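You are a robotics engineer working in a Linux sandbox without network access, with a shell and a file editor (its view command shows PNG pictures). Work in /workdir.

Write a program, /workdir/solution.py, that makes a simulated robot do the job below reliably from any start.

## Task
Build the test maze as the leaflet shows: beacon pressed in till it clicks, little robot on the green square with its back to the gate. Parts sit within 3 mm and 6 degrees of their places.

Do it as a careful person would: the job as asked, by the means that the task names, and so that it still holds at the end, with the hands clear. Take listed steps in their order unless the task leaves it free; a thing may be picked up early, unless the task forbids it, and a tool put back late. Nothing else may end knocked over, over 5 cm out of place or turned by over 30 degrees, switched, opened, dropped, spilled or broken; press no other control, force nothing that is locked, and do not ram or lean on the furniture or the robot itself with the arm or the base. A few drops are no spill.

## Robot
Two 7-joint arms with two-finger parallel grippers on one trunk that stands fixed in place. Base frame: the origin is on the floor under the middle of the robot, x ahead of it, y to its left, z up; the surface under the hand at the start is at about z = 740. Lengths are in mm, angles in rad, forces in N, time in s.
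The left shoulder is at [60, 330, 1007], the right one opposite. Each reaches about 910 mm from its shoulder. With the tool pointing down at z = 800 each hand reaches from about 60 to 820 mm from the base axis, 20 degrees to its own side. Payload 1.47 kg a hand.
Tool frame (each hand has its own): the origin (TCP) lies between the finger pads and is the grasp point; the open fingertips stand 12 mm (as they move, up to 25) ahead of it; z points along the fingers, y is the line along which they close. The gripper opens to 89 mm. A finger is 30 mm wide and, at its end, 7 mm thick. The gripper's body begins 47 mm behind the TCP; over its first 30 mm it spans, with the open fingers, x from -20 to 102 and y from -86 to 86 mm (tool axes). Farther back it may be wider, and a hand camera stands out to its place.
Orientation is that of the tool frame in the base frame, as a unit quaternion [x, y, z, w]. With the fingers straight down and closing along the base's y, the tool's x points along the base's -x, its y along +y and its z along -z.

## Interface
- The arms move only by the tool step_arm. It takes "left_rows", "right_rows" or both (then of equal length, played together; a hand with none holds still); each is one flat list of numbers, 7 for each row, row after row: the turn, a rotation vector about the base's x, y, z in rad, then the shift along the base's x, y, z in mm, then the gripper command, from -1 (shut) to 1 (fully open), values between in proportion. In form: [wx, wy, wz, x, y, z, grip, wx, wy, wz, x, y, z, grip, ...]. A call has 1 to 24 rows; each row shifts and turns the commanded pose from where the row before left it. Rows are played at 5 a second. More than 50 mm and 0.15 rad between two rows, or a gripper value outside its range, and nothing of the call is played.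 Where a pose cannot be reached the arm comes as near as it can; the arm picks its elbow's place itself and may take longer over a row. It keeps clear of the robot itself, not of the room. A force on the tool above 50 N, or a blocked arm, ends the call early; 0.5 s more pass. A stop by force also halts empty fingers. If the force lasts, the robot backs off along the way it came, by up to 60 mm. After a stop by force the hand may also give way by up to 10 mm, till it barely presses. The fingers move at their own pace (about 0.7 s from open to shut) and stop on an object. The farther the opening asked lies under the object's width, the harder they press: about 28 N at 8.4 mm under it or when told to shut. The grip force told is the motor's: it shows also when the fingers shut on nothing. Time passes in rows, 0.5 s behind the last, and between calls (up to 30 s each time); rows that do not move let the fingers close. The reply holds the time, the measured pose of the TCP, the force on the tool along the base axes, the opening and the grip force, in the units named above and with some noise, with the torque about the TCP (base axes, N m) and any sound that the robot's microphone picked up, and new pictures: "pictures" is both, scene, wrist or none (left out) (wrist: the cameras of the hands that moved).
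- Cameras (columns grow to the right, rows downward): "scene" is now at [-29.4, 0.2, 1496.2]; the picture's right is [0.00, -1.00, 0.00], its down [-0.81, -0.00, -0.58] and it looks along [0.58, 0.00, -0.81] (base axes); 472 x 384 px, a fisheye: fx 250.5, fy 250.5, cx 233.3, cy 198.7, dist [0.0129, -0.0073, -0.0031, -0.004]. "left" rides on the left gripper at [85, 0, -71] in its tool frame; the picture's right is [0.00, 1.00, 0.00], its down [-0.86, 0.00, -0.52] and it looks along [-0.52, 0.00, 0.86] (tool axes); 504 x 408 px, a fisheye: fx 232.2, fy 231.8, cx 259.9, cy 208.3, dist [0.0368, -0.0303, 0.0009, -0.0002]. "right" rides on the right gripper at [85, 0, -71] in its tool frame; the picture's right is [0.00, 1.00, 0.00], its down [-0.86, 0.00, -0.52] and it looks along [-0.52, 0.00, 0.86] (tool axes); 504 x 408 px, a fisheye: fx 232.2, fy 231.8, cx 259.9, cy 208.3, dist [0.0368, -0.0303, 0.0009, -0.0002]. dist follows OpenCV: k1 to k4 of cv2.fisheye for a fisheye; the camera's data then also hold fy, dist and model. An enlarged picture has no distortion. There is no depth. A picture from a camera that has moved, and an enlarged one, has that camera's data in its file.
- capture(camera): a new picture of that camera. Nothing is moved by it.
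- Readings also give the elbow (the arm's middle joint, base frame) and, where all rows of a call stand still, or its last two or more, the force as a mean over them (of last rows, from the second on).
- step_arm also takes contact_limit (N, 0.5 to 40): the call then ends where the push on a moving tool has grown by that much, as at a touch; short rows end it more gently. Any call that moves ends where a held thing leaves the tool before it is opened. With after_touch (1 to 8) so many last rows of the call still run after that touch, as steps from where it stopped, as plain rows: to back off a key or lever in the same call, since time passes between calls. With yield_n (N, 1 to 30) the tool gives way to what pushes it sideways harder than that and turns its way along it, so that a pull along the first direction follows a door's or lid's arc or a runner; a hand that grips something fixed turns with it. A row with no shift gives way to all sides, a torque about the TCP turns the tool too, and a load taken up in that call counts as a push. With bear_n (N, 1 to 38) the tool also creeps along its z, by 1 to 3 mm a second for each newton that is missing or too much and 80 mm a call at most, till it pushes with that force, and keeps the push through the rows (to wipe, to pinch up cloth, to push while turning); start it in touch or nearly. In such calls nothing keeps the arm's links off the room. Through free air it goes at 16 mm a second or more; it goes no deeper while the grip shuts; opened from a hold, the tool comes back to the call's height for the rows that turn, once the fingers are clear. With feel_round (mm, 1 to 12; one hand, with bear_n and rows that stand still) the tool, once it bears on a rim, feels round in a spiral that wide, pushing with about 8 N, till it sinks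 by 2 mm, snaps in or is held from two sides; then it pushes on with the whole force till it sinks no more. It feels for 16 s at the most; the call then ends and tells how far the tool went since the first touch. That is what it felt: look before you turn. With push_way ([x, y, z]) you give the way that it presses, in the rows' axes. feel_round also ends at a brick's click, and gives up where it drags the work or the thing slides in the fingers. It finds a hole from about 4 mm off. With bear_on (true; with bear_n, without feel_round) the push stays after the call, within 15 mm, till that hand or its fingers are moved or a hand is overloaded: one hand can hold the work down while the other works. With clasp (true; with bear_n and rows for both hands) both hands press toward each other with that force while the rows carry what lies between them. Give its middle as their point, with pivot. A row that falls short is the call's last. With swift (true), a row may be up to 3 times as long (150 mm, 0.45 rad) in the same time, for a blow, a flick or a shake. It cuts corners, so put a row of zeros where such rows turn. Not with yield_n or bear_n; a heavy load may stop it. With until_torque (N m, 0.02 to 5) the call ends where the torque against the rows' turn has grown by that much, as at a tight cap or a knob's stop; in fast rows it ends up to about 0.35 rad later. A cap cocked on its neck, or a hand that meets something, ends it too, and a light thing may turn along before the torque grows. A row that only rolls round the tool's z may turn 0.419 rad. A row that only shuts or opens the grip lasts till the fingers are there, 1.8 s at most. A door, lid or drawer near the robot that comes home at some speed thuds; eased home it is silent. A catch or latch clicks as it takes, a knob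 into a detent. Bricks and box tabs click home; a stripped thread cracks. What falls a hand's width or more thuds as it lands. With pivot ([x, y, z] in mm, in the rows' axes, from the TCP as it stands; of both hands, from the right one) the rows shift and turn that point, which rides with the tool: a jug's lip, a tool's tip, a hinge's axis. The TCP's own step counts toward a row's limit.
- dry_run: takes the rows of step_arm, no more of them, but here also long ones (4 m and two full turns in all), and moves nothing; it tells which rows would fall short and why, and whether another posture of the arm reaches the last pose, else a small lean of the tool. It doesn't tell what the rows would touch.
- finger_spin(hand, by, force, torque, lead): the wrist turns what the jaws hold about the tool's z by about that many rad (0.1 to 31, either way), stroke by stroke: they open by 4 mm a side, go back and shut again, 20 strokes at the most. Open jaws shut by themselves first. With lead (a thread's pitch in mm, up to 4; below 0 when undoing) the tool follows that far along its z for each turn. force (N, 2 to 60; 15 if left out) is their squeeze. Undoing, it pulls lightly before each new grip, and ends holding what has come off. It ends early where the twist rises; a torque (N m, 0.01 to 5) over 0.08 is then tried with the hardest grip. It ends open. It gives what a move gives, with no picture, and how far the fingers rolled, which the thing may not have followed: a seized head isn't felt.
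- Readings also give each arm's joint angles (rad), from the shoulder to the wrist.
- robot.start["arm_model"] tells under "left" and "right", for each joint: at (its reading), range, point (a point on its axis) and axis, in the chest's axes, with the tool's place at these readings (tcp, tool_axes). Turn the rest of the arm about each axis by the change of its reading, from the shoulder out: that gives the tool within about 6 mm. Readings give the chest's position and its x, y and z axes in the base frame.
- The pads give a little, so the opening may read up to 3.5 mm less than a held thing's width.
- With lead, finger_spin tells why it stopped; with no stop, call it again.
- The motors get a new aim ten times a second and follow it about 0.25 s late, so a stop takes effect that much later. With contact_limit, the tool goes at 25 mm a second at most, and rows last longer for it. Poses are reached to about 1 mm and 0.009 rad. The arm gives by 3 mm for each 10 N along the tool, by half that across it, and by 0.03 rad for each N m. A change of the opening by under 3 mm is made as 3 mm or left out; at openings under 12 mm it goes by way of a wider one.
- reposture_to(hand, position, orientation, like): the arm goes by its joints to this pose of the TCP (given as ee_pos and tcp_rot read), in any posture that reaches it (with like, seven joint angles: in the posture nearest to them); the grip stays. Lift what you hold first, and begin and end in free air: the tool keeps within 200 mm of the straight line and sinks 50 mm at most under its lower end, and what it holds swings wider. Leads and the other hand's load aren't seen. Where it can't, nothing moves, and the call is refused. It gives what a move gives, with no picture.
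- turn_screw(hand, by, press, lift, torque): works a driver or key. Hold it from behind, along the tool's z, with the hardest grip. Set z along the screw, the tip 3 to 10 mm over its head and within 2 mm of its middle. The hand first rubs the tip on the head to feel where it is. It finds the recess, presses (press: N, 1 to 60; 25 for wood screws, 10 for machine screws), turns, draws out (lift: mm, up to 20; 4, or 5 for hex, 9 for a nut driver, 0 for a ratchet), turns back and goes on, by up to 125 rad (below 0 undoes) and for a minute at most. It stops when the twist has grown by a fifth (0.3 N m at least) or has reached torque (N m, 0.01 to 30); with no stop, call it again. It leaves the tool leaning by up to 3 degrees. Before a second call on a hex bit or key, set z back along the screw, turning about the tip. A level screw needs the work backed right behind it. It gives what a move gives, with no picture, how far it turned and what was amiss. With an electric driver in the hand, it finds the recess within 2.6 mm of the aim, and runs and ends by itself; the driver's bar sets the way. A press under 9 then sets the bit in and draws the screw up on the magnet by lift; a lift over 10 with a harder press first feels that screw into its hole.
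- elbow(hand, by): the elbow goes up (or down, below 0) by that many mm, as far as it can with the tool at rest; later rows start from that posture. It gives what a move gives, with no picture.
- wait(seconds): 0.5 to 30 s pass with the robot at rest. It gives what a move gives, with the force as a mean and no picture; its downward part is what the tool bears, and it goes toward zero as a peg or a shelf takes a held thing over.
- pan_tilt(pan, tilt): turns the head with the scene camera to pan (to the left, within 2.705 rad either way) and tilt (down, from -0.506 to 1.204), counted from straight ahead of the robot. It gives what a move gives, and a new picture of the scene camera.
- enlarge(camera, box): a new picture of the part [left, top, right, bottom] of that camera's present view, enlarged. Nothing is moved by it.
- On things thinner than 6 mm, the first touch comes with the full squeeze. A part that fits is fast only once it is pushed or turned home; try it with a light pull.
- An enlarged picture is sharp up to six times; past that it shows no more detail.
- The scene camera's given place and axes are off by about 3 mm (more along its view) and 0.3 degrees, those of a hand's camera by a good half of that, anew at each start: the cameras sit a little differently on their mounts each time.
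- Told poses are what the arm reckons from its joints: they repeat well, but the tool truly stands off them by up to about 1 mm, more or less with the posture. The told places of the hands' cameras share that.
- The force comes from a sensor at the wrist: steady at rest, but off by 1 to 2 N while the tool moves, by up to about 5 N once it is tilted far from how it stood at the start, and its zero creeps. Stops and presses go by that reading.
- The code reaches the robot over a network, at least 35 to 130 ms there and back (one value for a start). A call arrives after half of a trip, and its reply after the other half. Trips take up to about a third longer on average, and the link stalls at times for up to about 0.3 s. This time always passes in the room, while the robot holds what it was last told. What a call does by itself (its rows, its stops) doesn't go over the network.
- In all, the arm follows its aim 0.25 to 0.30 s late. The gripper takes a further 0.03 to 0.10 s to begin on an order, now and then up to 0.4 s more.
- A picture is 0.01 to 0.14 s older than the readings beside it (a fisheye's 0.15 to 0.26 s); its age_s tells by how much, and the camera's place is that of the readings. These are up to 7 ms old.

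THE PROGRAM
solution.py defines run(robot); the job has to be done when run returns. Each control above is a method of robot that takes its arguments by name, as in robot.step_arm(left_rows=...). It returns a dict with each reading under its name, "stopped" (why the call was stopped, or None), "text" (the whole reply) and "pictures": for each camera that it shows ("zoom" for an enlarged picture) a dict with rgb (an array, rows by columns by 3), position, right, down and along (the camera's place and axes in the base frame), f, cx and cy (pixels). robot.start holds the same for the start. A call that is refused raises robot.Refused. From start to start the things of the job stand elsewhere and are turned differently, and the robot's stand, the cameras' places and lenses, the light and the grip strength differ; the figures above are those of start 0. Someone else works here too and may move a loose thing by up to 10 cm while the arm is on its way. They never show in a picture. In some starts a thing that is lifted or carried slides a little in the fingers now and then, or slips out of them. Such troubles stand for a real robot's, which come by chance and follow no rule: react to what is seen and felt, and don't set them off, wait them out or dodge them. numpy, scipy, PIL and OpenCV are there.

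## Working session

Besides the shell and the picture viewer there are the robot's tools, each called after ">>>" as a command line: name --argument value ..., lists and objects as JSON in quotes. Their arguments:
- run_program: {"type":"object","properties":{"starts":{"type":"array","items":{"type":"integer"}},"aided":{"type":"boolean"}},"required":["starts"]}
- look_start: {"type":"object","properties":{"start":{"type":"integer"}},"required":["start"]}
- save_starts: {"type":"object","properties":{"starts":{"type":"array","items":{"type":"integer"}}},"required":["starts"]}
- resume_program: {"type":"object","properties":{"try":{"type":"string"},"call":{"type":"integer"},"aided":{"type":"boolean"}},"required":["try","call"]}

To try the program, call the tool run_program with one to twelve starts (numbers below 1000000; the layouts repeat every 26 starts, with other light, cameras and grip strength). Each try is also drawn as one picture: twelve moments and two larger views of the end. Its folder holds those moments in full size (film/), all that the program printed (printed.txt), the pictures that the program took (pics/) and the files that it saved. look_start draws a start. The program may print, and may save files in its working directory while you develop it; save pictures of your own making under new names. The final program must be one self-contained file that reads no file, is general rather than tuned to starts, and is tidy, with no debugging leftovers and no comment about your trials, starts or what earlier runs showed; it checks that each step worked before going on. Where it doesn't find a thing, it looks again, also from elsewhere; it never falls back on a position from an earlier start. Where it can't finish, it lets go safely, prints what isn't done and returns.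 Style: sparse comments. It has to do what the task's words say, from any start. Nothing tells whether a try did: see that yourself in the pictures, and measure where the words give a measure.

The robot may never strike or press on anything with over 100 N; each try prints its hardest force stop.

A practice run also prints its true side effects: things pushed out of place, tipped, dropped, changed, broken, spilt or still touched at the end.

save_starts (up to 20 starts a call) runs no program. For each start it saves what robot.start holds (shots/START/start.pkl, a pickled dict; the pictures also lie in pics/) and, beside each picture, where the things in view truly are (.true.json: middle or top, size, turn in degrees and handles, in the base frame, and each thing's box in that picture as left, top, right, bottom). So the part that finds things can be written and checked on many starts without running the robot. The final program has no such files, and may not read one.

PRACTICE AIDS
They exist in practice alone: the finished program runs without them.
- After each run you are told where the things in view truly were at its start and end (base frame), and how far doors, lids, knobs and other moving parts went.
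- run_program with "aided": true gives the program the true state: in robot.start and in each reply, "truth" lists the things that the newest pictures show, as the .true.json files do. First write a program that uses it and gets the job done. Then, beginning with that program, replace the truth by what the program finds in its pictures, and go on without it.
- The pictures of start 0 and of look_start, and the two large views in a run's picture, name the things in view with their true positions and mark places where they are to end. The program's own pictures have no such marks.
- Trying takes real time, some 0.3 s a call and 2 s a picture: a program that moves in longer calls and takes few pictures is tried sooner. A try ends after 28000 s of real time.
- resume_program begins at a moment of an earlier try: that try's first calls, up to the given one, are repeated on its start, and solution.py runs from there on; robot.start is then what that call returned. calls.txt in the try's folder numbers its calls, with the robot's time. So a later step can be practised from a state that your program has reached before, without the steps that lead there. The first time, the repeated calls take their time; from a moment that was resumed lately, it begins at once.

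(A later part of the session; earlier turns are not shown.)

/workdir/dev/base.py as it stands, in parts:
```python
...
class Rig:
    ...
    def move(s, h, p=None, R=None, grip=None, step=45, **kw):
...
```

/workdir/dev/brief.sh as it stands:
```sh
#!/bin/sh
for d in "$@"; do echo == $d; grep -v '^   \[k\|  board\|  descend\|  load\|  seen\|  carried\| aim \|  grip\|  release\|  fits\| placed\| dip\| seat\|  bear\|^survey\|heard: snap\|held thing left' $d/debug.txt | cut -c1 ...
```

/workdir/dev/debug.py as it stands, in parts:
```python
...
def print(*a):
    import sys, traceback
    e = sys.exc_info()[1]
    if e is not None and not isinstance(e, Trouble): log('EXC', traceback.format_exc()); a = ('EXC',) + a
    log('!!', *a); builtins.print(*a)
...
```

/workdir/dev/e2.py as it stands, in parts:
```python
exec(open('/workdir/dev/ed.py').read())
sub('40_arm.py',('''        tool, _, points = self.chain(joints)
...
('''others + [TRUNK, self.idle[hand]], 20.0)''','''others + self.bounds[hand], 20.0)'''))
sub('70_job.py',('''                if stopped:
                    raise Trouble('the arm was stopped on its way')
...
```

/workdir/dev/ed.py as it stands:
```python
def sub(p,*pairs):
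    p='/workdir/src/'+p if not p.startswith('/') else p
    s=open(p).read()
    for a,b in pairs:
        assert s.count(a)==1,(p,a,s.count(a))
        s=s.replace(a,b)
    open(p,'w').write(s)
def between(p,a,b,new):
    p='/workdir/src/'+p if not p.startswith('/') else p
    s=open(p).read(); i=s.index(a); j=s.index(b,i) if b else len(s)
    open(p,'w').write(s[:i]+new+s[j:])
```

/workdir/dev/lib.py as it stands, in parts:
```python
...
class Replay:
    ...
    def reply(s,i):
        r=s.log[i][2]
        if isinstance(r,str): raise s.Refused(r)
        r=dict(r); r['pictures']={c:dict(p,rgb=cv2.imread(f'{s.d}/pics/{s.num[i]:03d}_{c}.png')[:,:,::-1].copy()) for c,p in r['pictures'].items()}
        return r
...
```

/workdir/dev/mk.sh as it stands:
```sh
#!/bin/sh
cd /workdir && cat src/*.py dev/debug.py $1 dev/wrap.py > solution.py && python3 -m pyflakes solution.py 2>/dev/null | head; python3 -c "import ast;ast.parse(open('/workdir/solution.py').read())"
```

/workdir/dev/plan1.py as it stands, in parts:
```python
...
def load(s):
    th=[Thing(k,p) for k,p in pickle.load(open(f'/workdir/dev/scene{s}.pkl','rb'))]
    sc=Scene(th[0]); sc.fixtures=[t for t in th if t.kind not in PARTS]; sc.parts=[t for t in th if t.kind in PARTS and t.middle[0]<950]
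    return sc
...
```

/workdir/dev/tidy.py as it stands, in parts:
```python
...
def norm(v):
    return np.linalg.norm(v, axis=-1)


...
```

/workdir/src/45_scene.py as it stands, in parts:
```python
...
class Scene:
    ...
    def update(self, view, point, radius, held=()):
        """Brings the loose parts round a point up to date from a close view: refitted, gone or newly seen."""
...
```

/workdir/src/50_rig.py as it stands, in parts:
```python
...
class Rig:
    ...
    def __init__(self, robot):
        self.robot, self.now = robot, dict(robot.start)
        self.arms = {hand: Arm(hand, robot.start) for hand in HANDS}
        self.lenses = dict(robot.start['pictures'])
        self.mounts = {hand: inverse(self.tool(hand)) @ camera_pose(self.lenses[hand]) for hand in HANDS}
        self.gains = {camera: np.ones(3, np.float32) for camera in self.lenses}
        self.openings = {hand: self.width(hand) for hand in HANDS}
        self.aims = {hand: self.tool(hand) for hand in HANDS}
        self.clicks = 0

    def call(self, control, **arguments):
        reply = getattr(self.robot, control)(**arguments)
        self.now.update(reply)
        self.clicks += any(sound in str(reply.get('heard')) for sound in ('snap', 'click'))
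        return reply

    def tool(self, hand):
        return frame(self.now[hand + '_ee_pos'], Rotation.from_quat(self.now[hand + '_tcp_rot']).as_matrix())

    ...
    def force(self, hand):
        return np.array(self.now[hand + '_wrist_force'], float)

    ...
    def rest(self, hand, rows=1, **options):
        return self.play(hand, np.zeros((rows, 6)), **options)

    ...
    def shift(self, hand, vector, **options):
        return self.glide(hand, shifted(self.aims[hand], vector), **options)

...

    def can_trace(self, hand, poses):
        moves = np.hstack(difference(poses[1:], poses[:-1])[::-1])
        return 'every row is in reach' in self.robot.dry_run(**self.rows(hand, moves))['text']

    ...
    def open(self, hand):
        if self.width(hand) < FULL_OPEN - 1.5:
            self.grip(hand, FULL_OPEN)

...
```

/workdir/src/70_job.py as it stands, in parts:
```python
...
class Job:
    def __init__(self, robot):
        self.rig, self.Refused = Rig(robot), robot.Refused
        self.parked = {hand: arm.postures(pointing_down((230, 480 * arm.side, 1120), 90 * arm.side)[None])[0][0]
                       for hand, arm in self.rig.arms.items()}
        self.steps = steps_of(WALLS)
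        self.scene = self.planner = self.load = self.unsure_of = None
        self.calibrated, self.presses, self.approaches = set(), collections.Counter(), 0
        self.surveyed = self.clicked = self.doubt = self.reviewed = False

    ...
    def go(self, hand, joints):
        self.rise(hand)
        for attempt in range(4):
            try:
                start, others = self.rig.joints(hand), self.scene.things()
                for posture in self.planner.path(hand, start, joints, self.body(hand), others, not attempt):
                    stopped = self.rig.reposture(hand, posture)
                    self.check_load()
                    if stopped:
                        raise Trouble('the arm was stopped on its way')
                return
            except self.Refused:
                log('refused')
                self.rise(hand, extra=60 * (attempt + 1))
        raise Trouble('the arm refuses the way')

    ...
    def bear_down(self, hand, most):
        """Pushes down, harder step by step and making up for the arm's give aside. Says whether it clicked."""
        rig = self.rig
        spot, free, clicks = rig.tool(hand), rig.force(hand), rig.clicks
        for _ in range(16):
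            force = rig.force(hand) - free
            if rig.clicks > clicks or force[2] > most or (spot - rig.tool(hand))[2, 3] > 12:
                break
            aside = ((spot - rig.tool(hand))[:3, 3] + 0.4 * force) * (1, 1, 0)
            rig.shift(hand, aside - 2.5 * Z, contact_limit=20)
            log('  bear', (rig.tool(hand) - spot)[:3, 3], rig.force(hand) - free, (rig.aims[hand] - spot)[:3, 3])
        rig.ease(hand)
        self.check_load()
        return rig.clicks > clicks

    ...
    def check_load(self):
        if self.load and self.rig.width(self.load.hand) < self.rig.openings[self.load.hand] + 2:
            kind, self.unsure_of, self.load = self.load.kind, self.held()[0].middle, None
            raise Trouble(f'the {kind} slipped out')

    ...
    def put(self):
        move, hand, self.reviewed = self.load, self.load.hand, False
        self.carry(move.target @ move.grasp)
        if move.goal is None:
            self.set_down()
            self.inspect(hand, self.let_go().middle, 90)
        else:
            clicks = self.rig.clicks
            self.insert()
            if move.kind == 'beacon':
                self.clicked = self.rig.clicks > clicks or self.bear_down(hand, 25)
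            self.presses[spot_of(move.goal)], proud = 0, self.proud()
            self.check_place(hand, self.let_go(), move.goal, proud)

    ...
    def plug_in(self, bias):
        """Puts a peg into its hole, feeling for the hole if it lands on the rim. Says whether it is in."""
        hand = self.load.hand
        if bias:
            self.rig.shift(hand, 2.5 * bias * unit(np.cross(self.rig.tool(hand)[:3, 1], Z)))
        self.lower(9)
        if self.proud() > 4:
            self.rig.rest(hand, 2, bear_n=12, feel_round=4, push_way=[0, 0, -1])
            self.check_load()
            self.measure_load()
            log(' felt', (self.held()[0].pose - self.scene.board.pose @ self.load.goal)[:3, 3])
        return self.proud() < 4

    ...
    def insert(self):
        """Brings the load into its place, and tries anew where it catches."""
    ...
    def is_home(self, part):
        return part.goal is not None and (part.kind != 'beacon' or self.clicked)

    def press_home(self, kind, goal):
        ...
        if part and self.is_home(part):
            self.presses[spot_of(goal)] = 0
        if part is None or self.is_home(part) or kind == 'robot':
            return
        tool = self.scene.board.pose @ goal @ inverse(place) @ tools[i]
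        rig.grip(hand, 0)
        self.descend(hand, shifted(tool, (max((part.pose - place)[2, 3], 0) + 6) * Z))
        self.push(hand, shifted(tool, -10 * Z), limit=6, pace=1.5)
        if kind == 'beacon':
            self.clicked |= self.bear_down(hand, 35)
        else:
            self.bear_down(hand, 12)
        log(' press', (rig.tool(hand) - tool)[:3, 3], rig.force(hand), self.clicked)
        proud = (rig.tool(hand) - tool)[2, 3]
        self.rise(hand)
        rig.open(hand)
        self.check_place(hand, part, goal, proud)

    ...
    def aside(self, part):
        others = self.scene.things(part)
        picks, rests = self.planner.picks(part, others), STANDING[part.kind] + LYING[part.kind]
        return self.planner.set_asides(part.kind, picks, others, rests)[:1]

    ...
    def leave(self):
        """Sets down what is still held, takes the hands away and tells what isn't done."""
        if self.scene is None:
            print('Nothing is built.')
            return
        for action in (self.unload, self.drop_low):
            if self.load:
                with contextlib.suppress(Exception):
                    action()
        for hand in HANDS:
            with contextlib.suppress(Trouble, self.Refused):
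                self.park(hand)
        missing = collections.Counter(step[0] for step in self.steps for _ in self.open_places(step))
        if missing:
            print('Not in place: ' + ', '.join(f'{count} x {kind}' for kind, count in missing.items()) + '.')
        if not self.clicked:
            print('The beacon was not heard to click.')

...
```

```bash
cd /workdir && grep -c 'pop' runs/*/debug.txt | grep -v ':0'; grep -A22 ' felt' runs/039_start141/debug.txt | head -30 | cut -c1-190; python3 - <<'EOF'
import pickle,glob,collections,numpy as np
np.set_printoptions(precision=1,suppress=True,linewidth=200)
log=pickle.load(open('/workdir/runs/039_start141/log.pkl','rb'))
for i in range(231,246):
    n,kw,r=log[i]
    b=[t for t in (r.get('truth') or []) if t['name']=='beacon']
    rows=np.array(kw.get('right_rows',[0]*7)).reshape(-1,7)
    print(i,n,{k:v for k,v in kw.items() if 'rows' not in k and k!='box'},len(rows),rows[:,3:6].sum(0),rows[-1,6].round(2),r.get('right_ee_pos'),r.get('right_wrist_force'),r.get('right_ft_torque'),r.get('right_width'),r.get('heard'),[(t['centre'],t['tilt']) for t in b])
print(log[240][2]['text'][:900])
c=collections.Counter()
for d in sorted(glob.glob('/workdir/runs/0[23]*/log.pkl')):
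    log=pickle.load(open(d,'rb')); h=[str(r['heard']) for n,kw,r in log if isinstance(r,dict) and r.get('heard')]
    c.update(h)
    if any('pop' in x for x in h): print(d,h)
print(c)
EOF
```

```text
runs/039_start141/debug.txt:1
 felt [-0.65  0.54  2.43]
  bear [ 0.2  0.3 -0.2] [-0.1 -0.2  2.2] [ 0.   0.  -2.5]
      >> heard: snap
  bear [ 0.4 -0.5 -1.7] [-0.6 -0.4  4.6] [-0.2 -0.4 -5. ]
  release 1.3 26.9
      >> heard: pop
  board [0.19 0.12 0.59] [-0.1  -0.01 -0.11] 0.82 0.82
   [k067 placed c244]
 placed beacon [-0.54 -0.04  2.07] 2.1 0.9 0.81 0.81 all 0.74 rival 0.51
MOVE wall at [375, -203, 756] 0 [('left', 10, 0, 1.6)] 375.2
   [k069 inspect c250]
  seen [-0.33  0.31  0.2 ] [ 0.02  0.03 -0.22] 0.89
  descend False [ 0.52  0.06 -0.08]
   [k071 inspect c253]
  seen [-0.37  0.78  0.27] [ 0.01  0.04 -0.15] 0.89
  descend False [-0.13  0.18 -0.24]
  grip 9.9 [0.4 0.6 0.1]
  carried None 0.6320342459960722 [-0.06  0.01  0.09 -0.   -0.08  0.    0.04]
  fits [(0.5, 0.89), (1.0, 0.85), (1.0, 0.85), (1.0, 0.84), (1.0, 0.84), (1.0, 0.84)]
  load [ 0.29 -0.01  0.19] [-0.05 -0.15 -0.09] 0.89
   [k072 load c262]
  board [-0.06  0.92 -1.08] [0.32 0.14 0.29] 0.85 0.85
   [k073 aim c262]
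231 enlarge {'camera': 'right'} 1 [0 0 0] 0 None None None None None [([700.0, 26.0, 797.0], 0)]
232 step_arm {} 2 [-0.3 -0.1 -0.4] -0.69 [683.5, 26.0, 821.6] [-0.6, 0.2, 0.3] [0.0, 0.06, 0.01] 24.1 None [([700.0, 26.0, 797.0], 0)]
233 step_arm {'contact_limit': 9} 13 [  0.    0.  -22.9] -0.69 [683.3, 26.5, 813.7] [-0.7, -0.1, -0.2] [-0.01, 0.01, 0.01] 24.1 None [([700.0, 26.0, 789.0], 0)]
234 step_arm {'bear_n': 12, 'feel_round': 4, 'push_way': [0, 0, -1]} 2 [0. 0. 0.] -0.69 [683.0, 27.2, 806.1] [-1.1, -12.9, 11.9] [-0.62, -0.12, -0.22] 23.5 None [([699.0, 27.0, 782.0], 2)]
235 enlarge {'camera': 'right'} 1 [0 0 0] 0 None None None None None [([699.0, 27.0, 782.0], 2)]
236 step_arm {'contact_limit': 20} 2 [ 0.   0.  -2.5] -0.69 [683.2, 27.5, 805.9] [-1.2, -13.1, 14.1] [-0.62, -0.14, -0.21] 24.1 None [([700.0, 28.0, 782.0], 3)]
237 step_arm {'contact_limit': 20} 2 [-0.2 -0.4 -2.5] -0.69 [683.4, 26.7, 804.4] [-1.7, -13.3, 16.5] [-0.46, -0.16, -0.26] 24.1 snap [([700.0, 27.0, 781.0], 2)]
238 step_arm {} 2 [ 0.6 -0.1  3.3] -0.69 [683.4, 26.4, 804.4] [0.1, -12.6, 11.5] [-0.43, -0.21, -0.19] 23.5 None [([700.0, 27.0, 781.0], 2)]
239 step_arm {} 3 [0. 0. 0.] -0.4 [683.4, 26.7, 804.2] [-0.4, -0.4, 0.3] [-0.02, 0.04, -0.02] 26.9 None [([700.0, 26.0, 781.0], 0)]
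240 step_arm {} 11 [ 0.   1.1 77.7] -0.4 [675.0, 39.5, 873.5] [-0.2, 0.3, 0.0] [-0.01, 0.01, -0.01] 26.5 pop [([700.0, 26.0, 782.0], 0)]
241 step_arm {} 2 [0.  0.  6.2] -0.4 [675.0, 39.5, 879.6] [-0.3, 0.2, 0.4] [-0.01, 0.07, 0.0] 26.5 None [([700.0, 26.0, 782.0], 0)]
242 step_arm {} 3 [0. 0. 0.] 1.0 [675.0, 39.6, 879.5] [-0.3, 0.4, 0.3] [-0.02, 0.04, -0.02] 88.4 None [([700.0, 26.0, 782.0], 0)]
243 enlarge {'camera': 'right'} 1 [0 0 0] 0 None None None None None [([700.0, 26.0, 782.0], 0)]
244 enlarge {'camera': 'right'} 1 [0 0 0] 0 None None None None None [([700.0, 26.0, 782.0], 0)]
245 reposture_to {'hand': 'right', 'position': [561.646113543763, -459.29110047416407, 1167.521014418613], 'like': [0.18955547969610947, -0.11936396724812964, -0.015442702804280312, 2.0181488551515208, -1.2974669640678531, 1.334581945600219, 0.30600000000000005], 'orientation': [0.8058915293615787, 0.11541510762507394, 0.10246737728623483, 0.5715930654121242]} 1 [0 0 0] 0 [561.4, -459.7, 1167.8] [0.0, 0.0, -0.3] [-0.04, -0.02, 0.03] 88.4 None [([700.0, 26.0, 782.0], 0)]
clock: 372.4
left_ee_pos: [230.9, 479.9, 1120.2]
left_tcp_rot: [-0.706, 0.708, 0.001, 0.002]
left_wrist_force: [0.2, 0.0, 0.1]
left_ft_torque: [0.0, 0.05, 0.01]
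left_width: 88.7
left_grasp_force: 0.1
left_joint angles: [-0.009, -0.92, -0.351, 2.244, -0.286, 1.775, -1.862]
left_elbow: [-142.9, 346.0, 1223.9]
right_ee_pos: [675.0, 39.5, 873.5]
right_tcp_rot: [0.787, 0.027, 0.615, -0.023]
right_wrist_force: [-0.2, 0.3, 0.0]
right_ft_torque: [-0.01, 0.01, -0.01]
right_width: 26.5
right_grasp_force: 0.1
right_joint angles: [0.414, 0.686, 0.311, 1.787, -2.327, 0.904, 2.496]
right_elbow: [259.0, -225.0, 1201.9]
right joints allow a turn about the tool's z of: [1.396, -6.283]
chest position: [-0.1, -0.1, 1006.9]
chest axes: [[1.0, 0.0, 0.0], [0.0, 1.0, 0.0], [0.0, 0.0, 1.0]]
head pan, tilt: [0.002, 0.799]
heard: pop
/workdir/runs/039_start141/log.pkl ['snap', 'pop']
Counter({'snap': 44, 'thud': 10, 'thud, thud': 1, 'pop': 1})
```

```bash
cd /workdir && python3 - <<'EOF'
import pickle,glob,collections,numpy as np
np.set_printoptions(precision=2,suppress=True,linewidth=200)
log=pickle.load(open('/workdir/runs/039_start141/log.pkl','rb'))
for i in list(range(219,243)):
    n,kw,r=log[i]
    if isinstance(r,str): print(i,r); continue
    if 'right_ee_pos' not in r: print(i,n, r['text'][:200] if n=='dry_run' else ''); continue
    rows=np.array(kw.get('right_rows',[0]*7)).reshape(-1,7)
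    print(i,n,rows[:,:6].sum(0),r['right_ee_pos'],r['right_tcp_rot'],r['right_joint angles'],r['right_elbow'],r['clock'],[l[-30:] for l in r['text'].split('\n') if 'allow' in l])
print(log[240][2]['text'][880:]); print(np.array(log[240][1]['right_rows']).reshape(-1,7)[:,3:6].T)
print(log[0][2]['arm_model']['right']['range'])
EOF
```

```text
219 step_arm [0.01 0.   0.   1.3  0.1  0.  ] [414.4, 227.4, 798.1] [-0.078, 0.988, 0.019, 0.129] [0.819, 0.75, 0.297, 1.541, -0.572, 0.764, -1.883] [211.0, -147.1, 1187.1] 323.9 ["he tool's z of: [5.76, -1.396]"]
220 step_arm [ -0.    0.   -0.   -0.1   0.6 -29.6] [415.0, 228.6, 768.3] [-0.078, 0.988, 0.019, 0.129] [0.829, 0.808, 0.278, 1.532, -0.599, 0.719, -1.859] [216.1, -138.0, 1173.0] 326.3 ["he tool's z of: [5.76, -1.396]"]
221 step_arm [0. 0. 0. 0. 0. 0.] [414.9, 228.6, 768.4] [-0.078, 0.988, 0.019, 0.129] [0.829, 0.806, 0.278, 1.532, -0.599, 0.719, -1.859] [216.1, -138.0, 1173.0] 327.9 ["he tool's z of: [5.76, -1.396]"]
222 step_arm [ 0.   0.   0.   0.2 -1.2 72.3] [414.8, 226.9, 841.2] [-0.078, 0.988, 0.019, 0.129] [0.796, 0.684, 0.332, 1.529, -0.541, 0.843, -1.92] [204.1, -158.0, 1202.9] 331.5 ["he tool's z of: [5.76, -1.222]"]
223 reposture_to [0 0 0 0 0 0] [577.9, 140.0, 928.6] [0.668, 0.608, 0.315, 0.293] [0.611, 0.565, 0.34, 1.639, -1.368, 0.82, 0.318] [213.0, -202.0, 1228.0] 335.0 []
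224 reposture_to [0 0 0 0 0 0] [683.3, 25.6, 874.0] [0.793, 0.003, 0.609, -0.001] [0.415, 0.689, 0.297, 1.766, -2.246, 0.909, 2.45] [260.0, -224.9, 1201.2] 338.1 []
225 step_arm [0. 0. 0. 0. 0. 0.] [683.4, 25.9, 874.5] [0.793, 0.003, 0.609, -0.001] [0.415, 0.689, 0.298, 1.766, -2.244, 0.909, 2.449] [260.0, -224.9, 1201.2] 339.1 ["e tool's z of: [1.396, -6.283]"]
226 enlarge 
227 enlarge 
228 step_arm [-0.01 -0.01 -0.    0.1   0.1   0.  ] [683.4, 25.9, 874.3] [0.791, 0.0, 0.612, 0.001] [0.421, 0.695, 0.297, 1.765, -2.241, 0.927, 2.452] [260.0, -224.0, 1199.9] 340.7 ["e tool's z of: [0.698, -6.283]"]
229 step_arm [  0.   -0.   -0.    0.   -0.2 -52.6] [683.6, 25.9, 821.6] [0.791, 0.0, 0.612, 0.001] [0.44, 0.812, 0.283, 1.728, -2.304, 0.981, 2.524] [278.1, -210.8, 1172.1] 343.6 ["e tool's z of: [1.222, -6.283]"]
230 enlarge 
231 enlarge 
232 step_arm [ 0.  -0.   0.  -0.3 -0.1 -0.4] [683.5, 26.0, 821.6] [0.791, 0.0, 0.612, 0.001] [0.44, 0.812, 0.283, 1.728, -2.304, 0.981, 2.524] [277.1, -211.0, 1172.0] 345.0 ["e tool's z of: [1.222, -6.283]"]
233 step_arm [  0.    0.    0.    0.    0.  -22.9] [683.3, 26.5, 813.7] [0.79, 0.0, 0.614, 0.002] [0.445, 0.831, 0.281, 1.721, -2.313, 0.993, 2.534] [280.1, -209.0, 1166.8] 347.3 ["e tool's z of: [1.222, -6.283]"]
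234 step_arm [0. 0. 0. 0. 0. 0.] [683.0, 27.2, 806.1] [0.783, 0.025, 0.621, -0.003] [0.443, 0.846, 0.271, 1.731, -2.389, 0.997, 2.557] [282.0, -209.1, 1163.0] 364.9 ["e tool's z of: [1.222, -6.283]"]
235 enlarge 
236 step_arm [ 0.   0.   0.   0.   0.  -2.5] [683.2, 27.5, 805.9] [0.782, 0.025, 0.622, -0.004] [0.445, 0.848, 0.269, 1.73, -2.391, 1.0, 2.56] [282.9, -208.2, 1163.1] 366.1 ["e tool's z of: [1.222, -6.283]"]
237 step_arm [ 0.   0.   0.  -0.2 -0.4 -2.5] [683.4, 26.7, 804.4] [0.781, 0.023, 0.624, -0.006] [0.443, 0.852, 0.269, 1.731, -2.398, 1.005, 2.571] [283.1, -207.9, 1161.9] 367.1 ["e tool's z of: [1.222, -6.283]"]
238 step_arm [ 0.01 -0.01  0.    0.6  -0.1   3.3 ] [683.4, 26.4, 804.4] [0.781, 0.022, 0.624, -0.008] [0.443, 0.85, 0.269, 1.731, -2.4, 1.005, 2.576] [282.9, -209.1, 1162.1] 368.1 ["e tool's z of: [1.222, -6.283]"]
239 step_arm [0. 0. 0. 0. 0. 0.] [683.4, 26.7, 804.2] [0.781, 0.021, 0.624, -0.008] [0.44, 0.852, 0.272, 1.733, -2.4, 1.007, 2.578] [282.9, -209.1, 1162.1] 369.7 ["e tool's z of: [1.222, -6.283]"]
240 step_arm [ 0.   0.   0.   0.   1.1 77.7] [675.0, 39.5, 873.5] [0.787, 0.027, 0.615, -0.023] [0.414, 0.686, 0.311, 1.787, -2.327, 0.904, 2.496] [259.0, -225.0, 1201.9] 372.4 ["e tool's z of: [1.396, -6.283]"]
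241 step_arm [0.  0.  0.  0.  0.  6.2] [675.0, 39.5, 879.6] [0.787, 0.027, 0.616, -0.023] [0.41, 0.674, 0.312, 1.791, -2.318, 0.897, 2.487] [257.2, -227.0, 1204.9] 373.5 ["e tool's z of: [1.396, -6.283]"]
242 step_arm [0. 0. 0. 0. 0. 0.] [675.0, 39.6, 879.5] [0.787, 0.027, 0.616, -0.023] [0.412, 0.674, 0.312, 1.791, -2.32, 0.897, 2.487] [257.2, -227.0, 1204.9] 375.2 ["e tool's z of: [1.396, -6.283]"]

[[-0.   0.   0.   0.   0.   0.   0.   0.   0.   0.   0. ]
 [ 0.1  0.1  0.1  0.1  0.1  0.1  0.1  0.2  0.1  0.1  0. ]
 [ 7.8  7.7  7.8  7.8  7.7  7.8  7.8  7.7  7.8  7.8  0. ]]
[[-3.05433, 3.05433], [-2.02458, 2.05949], [-3.05433, 3.05433], [-0.05236, 3.15905], [-3.05433, 3.05433], [-1.65806, 3.10669], [-3.05433, 3.05433]]
```

```bash
cd /workdir && cat > dev/drift.py <<'EOF'
import pickle,glob,sys,numpy as np
np.set_printoptions(precision=1,suppress=True,linewidth=200)
for d in sorted(sum((glob.glob('/workdir/runs/'+p+'*/log.pkl') for p in sys.argv[1:]),[])):
    log=pickle.load(open(d,'rb')); last=log[0][2]; hist=[]
    for i,(n,kw,r) in enumerate(log):
        if isinstance(r,str) or 'left_ee_pos' not in r: continue
        for h in ('left','right'):
            if h+'_rows' in kw:
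                rows=np.array(kw[h+'_rows']).reshape(-1,7); F=np.array(r[h+'_wrist_force']); F0=np.array(last[h+'_wrist_force'])
                dev=np.array(r[h+'_ee_pos'])-last[h+'_ee_pos']-rows[:,3:6].sum(0)
                if 'feel_round' in kw: print(d[14:-8],i,'FEEL',F0,F,np.array(r[h+'_ft_torque']),dev,'%.0f s'%(r['clock']-last['clock']))
                elif not r['stopped'] and np.linalg.norm(dev)>3 and rows[:,5].sum()>10 and np.linalg.norm(F)<3: print(d[14:-8],i,'   dev',dev,'rows',rows[:,3:6].sum(0),'F0',F0,hist[-4:])
                elif rows[0,6]>last.get('g'+h,1)+.02 and np.linalg.norm(F0)>4: print(d[14:-8],i,'   opened under',F0,dev,hist[-4:])
                r['g'+h]=rows[0,6]; hist.append(''.join(k[0] for k in kw if 'rows' not in k)+('!' if r['stopped'] else '.'))
            else: r['g'+h]=last.get('g'+h,1)
        last=r
EOF
python3 dev/drift.py 037 038 039 | cut -c1-170
```

```text
037_start104 251    dev [ -1.1   0.8 -10.9] rows [ 1.1 -0.8 10.9] F0 [-1.9 -0.2 14.1] ['c.', 'c.', 'c.', 'c.']
037_start105 256    dev [ -2.8   1.6 -11. ] rows [ 2.9 -1.6 11. ] F0 [-1.2  0.9 14.8] ['c.', 'c.', 'c.', 'c.']
037_start106 259    dev [ -2.9   0.7 -11. ] rows [ 3.2 -0.8 11. ] F0 [ 0.2  0.8 12.4] ['c.', 'c.', 'c.', 'c.']
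037_start108 555    opened under [ 5.3  1.1 -0.5] [ 0.  -0.1  0. ] ['.', 'c.', 'c!', '.']
037_start109 230    dev [ -3.6   1.5 -13.3] rows [ 3.6 -1.6 13.3] F0 [-3.  -0.3 17.5] ['c.', 'c.', 'c.', 'c.']
037_start109 512    opened under [ 4.1  1.8 -1.1] [ 0.   0.1 -0.1] ['.', 'c.', 'c!', '.']
037_start110 763    opened under [ 3.9 -0.1 -2.2] [0. 0. 0.] ['.', 'c.', 'c!', '.']
037_start113 255    dev [ -3.4   2.3 -13.3] rows [ 3.6 -2.3 13.3] F0 [-3.2  0.6 16.9] ['c.', 'c.', 'c.', 'c.']
037_start114 169 FEEL [-1.3 -0.1  0.2] [-1.6 -0.3  0.6] [0.  0.1 0. ] [-1.3  0.6 -8. ] 11 s
037_start116 116 FEEL [0.3 0.5 0.9] [ 0.6 -0.2  1. ] [0.  0.1 0. ] [-0.3  0.3 -8.2] 2 s
037_start116 268    opened under [-1.2  1.7  4.4] [0.  0.1 0. ] ['c.', 'c.', 'c.', '.']
038_start130 234    dev [ -2.5   0.4 -10.8] rows [ 2.5 -0.5 10.8] F0 [-2.9  1.  15.5] ['c.', 'c.', 'c.', 'c.']
038_start131 252    dev [ -3.2   1.6 -13.3] rows [ 3.6 -1.7 13.3] F0 [-1.5 -0.3 16.6] ['c.', 'c.', 'c.', 'c.']
038_start132 257    dev [ -1.2   0.6 -11.1] rows [ 1.2 -0.3 11.2] F0 [-5.1  2.2 18.1] ['c.', 'c.', 'c.', 'c.']
038_start132 572    opened under [ 3.7  1.6 -0.9] [0.  0.1 0. ] ['.', 'c.', 'c!', '.']
038_start133 279    dev [ -3.6  -2.3 -18.7] rows [ 3.5  2.3 18.7] F0 [-4.1 -3.1 17.8] ['c.', 'c.', 'c.', 'c.']
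038_start133 719    opened under [ 3.6 -3.2 -1.8] [ 0.1 -0.1 -0.1] ['.', 'c.', 'c!', '.']
038_start134 287    dev [ -3.9   1.4 -13.3] rows [ 4.  -1.5 13.3] F0 [-0.9  1.3 15.5] ['c.', 'c.', 'c.', 'c.']
038_start134 526    opened under [ 5.3  1.4 -1.2] [ 0.   0.  -0.1] ['.', 'c.', 'c!', '.']
038_start135 232    dev [ -3.1   1.9 -13.6] rows [ 3.  -2.  13.5] F0 [-1.9 -0.3 16.5] ['c.', 'c.', 'c.', 'c.']
038_start136 115 FEEL [-0.3  0.5  0.4] [-0.2  0.   0.8] [-0.  0.  0.] [-0.9  0.3 -8.5] 3 s
038_start136 143 FEEL [-0.5  0.9  0.3] [0.3 0.4 0.7] [-0.  0.  0.] [-1.6  0.6 -7.6] 8 s
038_start136 230    dev [ -2.3   0.5 -11.1] rows [ 2.4 -0.6 11.1] F0 [-0.9 -1.4 14.9] ['c.', 'c.', 'c.', 'c.']
038_start136 482    opened under [4.  0.4 0.7] [ 0.1  0.  -0.1] ['.', 'c.', 'c!', '.']
038_start137 260    dev [ -3.2   2.6 -13.7] rows [ 3.6 -2.3 13.7] F0 [-2.2  1.4 17.9] ['c.', 'c.', 'c.', 'c.']
038_start138 272 FEEL [-0.3  0.9  0. ] [-0.1  0.5  1.8] [-0.1  0.   0. ] [-0.4 -0.3 -6.9] 3 s
038_start138 280    dev [ -2.8   2.8 -14. ] rows [ 3.2 -2.6 14. ] F0 [-2.9  0.  17.9] ['c.', 'c.', 'c.', 'c.']
038_start138 556    opened under [ 4.1  1.  -1. ] [-1.8 -0.3 -0.1] ['.', 'c.', 'c!', '.']
038_start139 64 FEEL [-0.6  0.9  0. ] [-0.3 -0.1  1.1] [-0.  0.  0.] [-0.8  1.  -7.9] 3 s
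038_start139 118 FEEL [-0.1 -0.2 -0.1] [-0.2  0.4  0.6] [-0.1  0.1  0. ] [-1.7  1.  -7.3] 8 s
038_start139 261    dev [ -2.9   1.7 -13.5] rows [ 3.4 -1.7 13.5] F0 [-2.1  2.  16.3] ['c.', 'c.', 'c.', 'c.']
038_start139 492    opened under [ 5.1  0.9 -0.9] [ 0.1 -0.1 -0.2] ['.', 'c.', 'c!', '.']
038_start140 495    opened under [ 5.7 -0.3 -1.4] [0.1 0.  0. ] ['.', 'c.', 'c!', '.']
039_start141 234 FEEL [-0.7 -0.1 -0.2] [ -1.1 -12.9  11.9] [-0.6 -0.1 -0.2] [-0.3  0.7 -7.6] 18 s
039_start141 239    opened under [  0.1 -12.6  11.5] [ 0.   0.3 -0.2] ['bfp.', 'c.', 'c.', '.']
039_start141 240    dev [-8.4 11.7 -8.4] rows [ 0.   1.1 77.7] F0 [-0.4 -0.4  0.3] ['c.', 'c.', '.', '.']
039_start157 253    dev [ -3.5   0.4 -13.7] rows [ 3.5 -0.3 13.7] F0 [-4.   1.7 18.3] ['c.', 'c.', 'c.', 'c.']
039_start157 582    opened under [ 4.3 -1.3 -0.6] [-1.8 -0.1 -0.8] ['.', 'c.', 'c!', '.']
039_start163 233    dev [ -3.2   1.3 -11.1] rows [ 3.4 -1.2 11.1] F0 [-0.8 -0.4 14.1] ['c.', 'c.', 'c.', 'c.']
039_start163 576    opened under [ 4.8  1.4 -0.3] [ 0.   0.  -0.1] ['.', 'c.', 'c!', '.']
039_start165 256    dev [ -4.2   2.3 -13.5] rows [ 4.3 -2.3 13.5] F0 [-0.9  0.6 15.6] ['c.', 'c.', 'c.', 'c.']
039_start165 374    opened under [ 3.8  0.1 -1.9] [-1.3  0.5 -0.4] ['.', 'c.', '.', 'c!']
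039_start167 237    dev [ -3.1  -2.4 -15.8] rows [ 3.   2.3 15.8] F0 [-2.9 -1.5 18.7] ['c.', 'c.', 'c.', 'c.']
```

```bash
cd /workdir && export OMP_NUM_THREADS=1 && grep -n 'click' src/*.py | cut -c1-170 && cat > dev/e3.py <<'EOF'
exec(open('/workdir/dev/ed.py').read())
sub('50_rig.py',('''        self.clicks = 0
''','''        self.clicked = False
'''),('''        self.clicks += any(sound in str(reply.get('heard')) for sound in ('snap', 'click'))
''','''        # The beacon's catch snaps as it takes and pops as it lets go.
        for sound in re.findall('snap|click|pop', str(reply.get('heard'))):
            self.clicked = sound != 'pop'
'''),('''    def can_trace(self''','''    def feel_for_hole(self, hand):
        """Presses down and feels round for a hole, then gives way to the push that is left."""
        free = self.force(hand)
        self.rest(hand, 2, bear_n=12, feel_round=4, push_way=[0, 0, -1])
        for _ in range(6):
            push = self.force(hand) - free
            if norm(push) < 2:
                break
            self.shift(hand, 0.45 * push, pace=3)
            log('  give way', push)
        self.aims[hand] = self.tool(hand)

    def can_trace(self'''))
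sub('70_job.py',('''self.surveyed = self.clicked = self.doubt''','''self.surveyed = self.doubt'''),
('''        """Pushes down, harder step by step and making up for the arm's give aside. Says whether it clicked."""
        rig = self.rig
        spot, free, clicks = rig.tool(hand), rig.force(hand), rig.clicks
''','''        """Pushes down till a click or a force, step by step and making up for the arm's give aside."""
        rig = self.rig
        spot, free, clicked = rig.tool(hand), rig.force(hand), rig.clicked
'''),('''if rig.clicks > clicks or force[2]''','''if rig.clicked != clicked or force[2]'''),
('''        self.check_load()
        return rig.clicks > clicks
''','''        self.check_load()
'''),('''            clicks = self.rig.clicks
            self.insert()
            if move.kind == 'beacon':
                self.clicked = self.rig.clicks > clicks or self.bear_down(hand, 25)
''','''            self.insert()
            if move.kind == 'beacon' and not self.rig.clicked:
                self.bear_down(hand, 25)
'''),('''            self.rig.rest(hand, 2, bear_n=12, feel_round=4, push_way=[0, 0, -1])
''','''            self.rig.feel_for_hole(hand)
'''),("""(part.kind != 'beacon' or self.clicked)""","""(part.kind != 'beacon' or self.rig.clicked)"""),
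('''        if kind == 'beacon':
            self.clicked |= self.bear_down(hand, 35)
        else:
            self.bear_down(hand, 12)
''','''        self.bear_down(hand, 35 if kind == 'beacon' else 12)
'''),('''rig.force(hand), self.clicked)''','''rig.force(hand), rig.clicked)'''),('''        if not self.clicked:''','''        if not self.rig.clicked:'''))
EOF
python3 dev/e3.py; head -20 src/10_geometry.py
```

```text
src/50_rig.py:30:        self.clicks = 0
src/50_rig.py:35:        self.clicks += any(sound in str(reply.get('heard')) for sound in ('snap', 'click'))
src/70_job.py:30:        self.surveyed = self.clicked = self.doubt = self.reviewed = False
src/70_job.py:123:        """Pushes down, harder step by step and making up for the arm's give aside. Says whether it clicked."""
src/70_job.py:125:        spot, free, clicks = rig.tool(hand), rig.force(hand), rig.clicks
src/70_job.py:128:            if rig.clicks > clicks or force[2] > most or (spot - rig.tool(hand))[2, 3] > 12:
src/70_job.py:135:        return rig.clicks > clicks
src/70_job.py:400:            clicks = self.rig.clicks
src/70_job.py:403:                self.clicked = self.rig.clicks > clicks or self.bear_down(hand, 25)
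src/70_job.py:517:        return part.goal is not None and (part.kind != 'beacon' or self.clicked)
src/70_job.py:546:            self.clicked |= self.bear_down(hand, 35)
src/70_job.py:549:        log(' press', (rig.tool(hand) - tool)[:3, 3], rig.force(hand), self.clicked)
src/70_job.py:671:        if not self.clicked:
src/70_job.py:672:            print('The beacon was not heard to click.')
"""Builds the test maze from its leaflet: posts, beacon, walls, little robot, gate."""
import collections
import contextlib
import itertools

import cv2
import numpy as np
from scipy.spatial import ConvexHull
from scipy.spatial.transform import Rotation

X, Y, Z = np.eye(3)
HANDS = ('left', 'right')
RNG = np.random.default_rng(0)


# ---------------------------------------------------------------- frames

def frame(p=(0, 0, 0), R=None):
    """A 4 x 4 pose, or a stack of them."""
    p = np.asarray(p, float)
```

```bash
cd /workdir && sed -i 's/^import itertools$/import itertools\nimport re/' src/10_geometry.py && sh dev/brief.sh runs/039_start142 runs/039_start157 runs/039_start165 | cut -c1-140; grep -B45 'does not go in' runs/039_start157/debug.txt | grep -v 'fits\|\[k\|board' | cut -c1-150
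```

```text
== runs/039_start142
MOVE beacon at [644, 276, 751] 90 [('left', 24, 0, 5.8), ('left', 24, 0, 3.0)] 299.5
MOVE beacon at [425, 451, 751] 90 [('left', 24, 0, 3.0)] 347.4
MOVE beacon at [424, 450, 751] 90 [('left', 24, 0, 3.2)] 354.1
MOVE wall at [444, -253, 761] 7 [('left', 10, 0, 0.6)] 509.1
      >> heard: thud
!! The wall slipped out.
MOVE wall at [613, -323, 749] 92 [('right', 36, 0, 1.2), ('right', 74, 0, 5.9), ('right', 10, 0, 0.4)] 660.2
MOVE wall at [576, -450, 744] 90 [('right', 74, 0, 6.1), ('right', 10, 0, 0.3)] 710.5
      >> heard: thud
!! The wall slipped out.
!! The wall slipped out.
MOVE wall at [610, -261, 758] 84 [('right', 74, 0, 5.9), ('left', 10, 0, 0.7)] 851.6
MOVE wall at [591, -369, 744] 90 [('right', 74, 0, 6.4), ('right', 10, 0, 0.2)] 865.0
MOVE wall at [661, -395, 744] 90 [('right', 74, 0, 6.0), ('right', 10, 0, 0.3)] 886.6
MOVE wall at [593, -183, 744] 90 [('right', 74, 0, 2.6), ('right', 74, 0, 6.5), ('right', 10, 0, 0.3)] 993.0
MOVE wall at [575, -425, 744] 90 [('right', 74, 0, 6.5), ('right', 10, 0, 0.3)] 1039.2
!! The wall slipped out.
MOVE wall at [609, -446, 744] 90 [('right', 74, 0, 6.4), ('left', 10, 0, 0.5)] 1084.3
MOVE wall at [610, -446, 744] 90 [('right', 74, 0, 6.5), ('right', 10, 0, 0.3)] 1091.9
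  by joints
!! real 1664 cpu 161 calls 783 clock 1302
== runs/039_start157
MOVE beacon at [558, 203, 751] 90 [('left', 72, 0, 6.6), ('left', 24, 0, 2.7)] 293.7
MOVE beacon at [526, 450, 750] 90 [('left', 24, 0, 3.0)] 338.5
  by joints
MOVE wall at [750, -223, 760] 9 [('right', 10, 0, 0.4)] 441.9
MOVE wall at [895, -265, 757] 0 [('right', 10, -35, 6.6)] 601.7
!! The wall does not go in.
MOVE gate at [534, -372, 744] 90 [('right', 74, 0, 5.4), ('left', 10, 0, 5.3)] 856.3
!! real 1261 cpu 84 calls 595 clock 972
== runs/039_start165
MOVE beacon at [577, 149, 751] 90 [('left', 72, 0, 7.8), ('left', 24, 0, 2.4)] 292.4
MOVE beacon at [576, 425, 751] 90 [('left', 24, 0, 2.6)] 337.6
MOVE wall at [884, -304, 757] 0 [('right', 10, -35, 6.2)] 491.9
  by joints
  by joints
refused
refused
refused
refused
!! The arm refuses the way.
  by joints
!! real 1221 cpu 84 calls 585 clock 914
 aim [  1.01  -3.16 -40.56] [ 3.96 -0.17  0.09]
  descend False [ 0.03 -0.48 -0.26]
  load [-0.   -0.04 -0.04] [ 0.04 -0.01 -0.04] 0.90
 aim [ 0.14  0.59 -0.06] [ 0.06  0.07 -0.08]
  load [ 0.    0.08 -0.01] [-0.03  0.    0.04] 0.88
 dip 0 1 [ 0.58  0.11 -2.49] 0.2460729215720058 [0.  0.7 1.1]
  load [-0.01 -0.11 -0.05] [-0.02 -0.01  0.03] 0.83
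 aim [-0.21 -0.41  0.28] [-0.23 -0.02 -0.13]
  load [0.06 0.13 0.02] [ 0.   -0.01  0.01] 0.98
 dip 1.5 1 [-0.1   2.35 -2.28] 0.29777633059902914 [0.2 0.6 0.9]
  load [-0.01 -0.04 -0.02] [ 0.01 -0.   -0.01] 0.93
 aim [ 0.15 -2.    0.08] [-0.2  -0.01 -0.1 ]
  load [ 0.04 -0.06  0.02] [ 0.01  0.01 -0.01] 0.93
 dip -1.5 1 [-0.01 -1.01 -2.7 ] 0.4323003649729202 [0.2 0.5 0.8]
  load [ 0.    0.05 -0.01] [ 0.01 -0.   -0.01] 0.83
 aim [-0.47  0.68  0.13] [-0.48  0.03  0.02]
  load [ 0.01 -0.03 -0.02] [-0.03 -0.    0.03] 0.90
 dip 0 1 [ 0.1  -0.19 -2.26] 0.24141067697747753 [0.  0.7 1.2]
!! The wall does not go in.
```

```bash
cd /workdir && export OMP_NUM_THREADS=1 && cat dev/plan1.py | head -12; (timeout 560 python3 dev/plan2.py 11 9 4 1 > dev/o1.txt 2>&1 & timeout 560 python3 dev/plan2.py 0 6 7 12 > dev/o2.txt 2>&1; wait); cat dev/o1.txt dev/o2.txt | cut -c1-150
```

```text
exec(open('/workdir/dev/lib.py').read())
start=pickle.load(open('/workdir/shots/0/start.pkl','rb'))
arms={h:Arm(h,start) for h in HANDS}
def pointing_down(position, yaw, tilt=0): return frame(position) @ turn(Z, yaw) @ turn(Y, 180 + tilt)
parked={h:arms[h].postures(pointing_down((230,480*arms[h].side,1120),90*arms[h].side)[None])[0][0] for h in HANDS}
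WALLS=[((0,1),(1,1)),((2,0),(2,1)),((2,1),(2,2)),((1,2),(2,2)),((1,2),(1,3)),((2,3),(2,4))]
def load(s):
    th=[Thing(k,p) for k,p in pickle.load(open(f'/workdir/dev/scene{s}.pkl','rb'))]
    sc=Scene(th[0]); sc.fixtures=[t for t in th if t.kind not in PARTS]; sc.parts=[t for t in th if t.kind in PARTS and t.middle[0]<950]
    return sc
def tilt_of(T): return int(round(np.degrees(np.arccos(-T[2,2]))*np.sign(T[2,0]+1e-6)))
if __name__=='__main__':
layout 11
  beacon at [439, 233, 751]  lean  90 t  2.0 l w24 s0 -5>-5 c0.7 | l w24 s0 60>-30 c2.7
  wall at [874, -439, 759]   lean   0 t  1.9 r w74 s0 40>40 c2.1 | r w10 s0 25>25 c1.2
  gate at [505, -319, 745]   lean  90 t  5.3 r w36 s0 45>45 c6.3 | l w74 s0 65>-25 c5.5 | l w10 s0 -5>-5 c4.9
  gate at [375, 150, 745]    lean  89 t  3.6 l w74 s0 65>-25 c5.5 | l w10 s0 15>15 c5.9
  gate at [375, 300, 758]    lean   0 t  0.6 l w10 s0 15>15 c5.9
  moves 19
layout 9
  beacon at [576, 151, 752]  lean  89 t  1.7 l w72 s0 5>5 c7.8 | l w24 s0 50>-40 c2.9
  wall at [884, -303, 758]   lean   0 t  0.8 r w10 s-35 40>40 c6.1
  gate at [439, -351, 758]   lean   0 t  0.6 l w10 s0 15>15 c5.8
  moves 16
layout 4
  post at [580, 174, 748]    lean  89 t  3.0 l w16 s0 5>5 c1.9 | l w16 s0 55>-35 c2.9
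  beacon at [777, 50, 752]   lean  90 t  1.0 l w72 s0 20>20 c8.8 | l w24 s0 50>-40 c3.3
  gate at [365, -343, 759]   lean   0 t  2.5 l w10 s0 50>50 c8.0
  moves 17
layout 1
  beacon at [557, 203, 752]  lean  90 t  1.7 l w72 s0 0>0 c6.9 | l w24 s0 45>-45 c3.2
  wall at [893, -264, 758]   lean   0 t  0.8 r w10 s-35 40>40 c6.6
  gate at [533, -372, 745]   lean  90 t  3.7 r w74 s0 65>-25 c5.5 | l w10 s0 30>30 c7.5
  gate at [400, -425, 758]   lean   0 t  2.7 l w10 s0 30>30 c7.5
  moves 17
layout 0
  beacon at [434, 416, 752]  lean  90 t  0.2 l w24 s0 45>-45 c6.0
  wall at [872, -180, 758]   lean   0 t  2.0 r w74 s0 40>40 c2.1 | l w10 s0 -5>-5 c1.2
  wall at [785, -276, 758]   lean   0 t  1.5 r w74 s0 20>20 c1.3 | l w10 s0 10>10 c0.9
  gate at [463, -304, 758]   lean   0 t  0.5 l w10 s0 15>15 c5.5
  moves 17
layout 6
  beacon at [395, 303, 752]  lean  90 t  0.2 l w24 s0 -15>75 c6.3
  wall at [851, -231, 759]   lean   0 t  1.8 r w74 s0 35>35 c1.8 | r w10 s0 -10>-10 c0.9
  gate at [415, -160, 758]   lean   0 t  0.5 l w10 s0 -5>-5 c4.9
  moves 16
layout 7
  wall at [834, -159, 758]   lean   0 t  2.2 r w74 s0 35>35 c2.2 | l w10 s0 -10>-10 c1.1
  wall at [897, -238, 758]   lean   0 t  1.4 r w74 s0 50>50 c2.7 | r w10 s0 15>15 c0.7
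  wall at [469, -317, 746]   lean  90 t  3.0 r w74 s0 65>-25 c5.5 | r w10 s0 15>15 c0.6
  gate at [615, -175, 766]   lean   0 t  0.7 l w10 s0 15>15 c5.4
  moves 18
layout 12
  post at [500, 298, 767]    lean  86 t  0.4 l w16 s0 -34>57 c4.9
  beacon at [642, 276, 752]  lean  89 t  1.9 l w24 s0 30>30 c5.4 | l w24 s0 60>-30 c2.6
  wall at [592, -183, 745]   lean  89 t  4.9 r w74 s0 0>0 c2.6 | r w74 s0 65>-25 c6.0 | r w10 s0 5>5 c0.3
  wall at [575, -425, 745]   lean  89 t  3.2 r w74 s0 65>-25 c6.0 | r w10 s0 5>5 c0.3
  gate at [337, -28, 758]    lean   0 t  0.5 l w10 s0 30>30 c6.1
  moves 18
```

```bash
cd /workdir; sh dev/mk.sh; wc -l solution.py src/*.py; ls runs | tail -5; python3 dev/final.py
```

```text
  2606 solution.py
   117 src/10_geometry.py
   301 src/20_shapes.py
   375 src/30_vision.py
   146 src/40_arm.py
   403 src/45_scene.py
   174 src/50_rig.py
   341 src/60_plan.py
   678 src/70_job.py
  5141 total
039_start163
039_start165
039_start167
040_start136
040_start141
2510 lines
```

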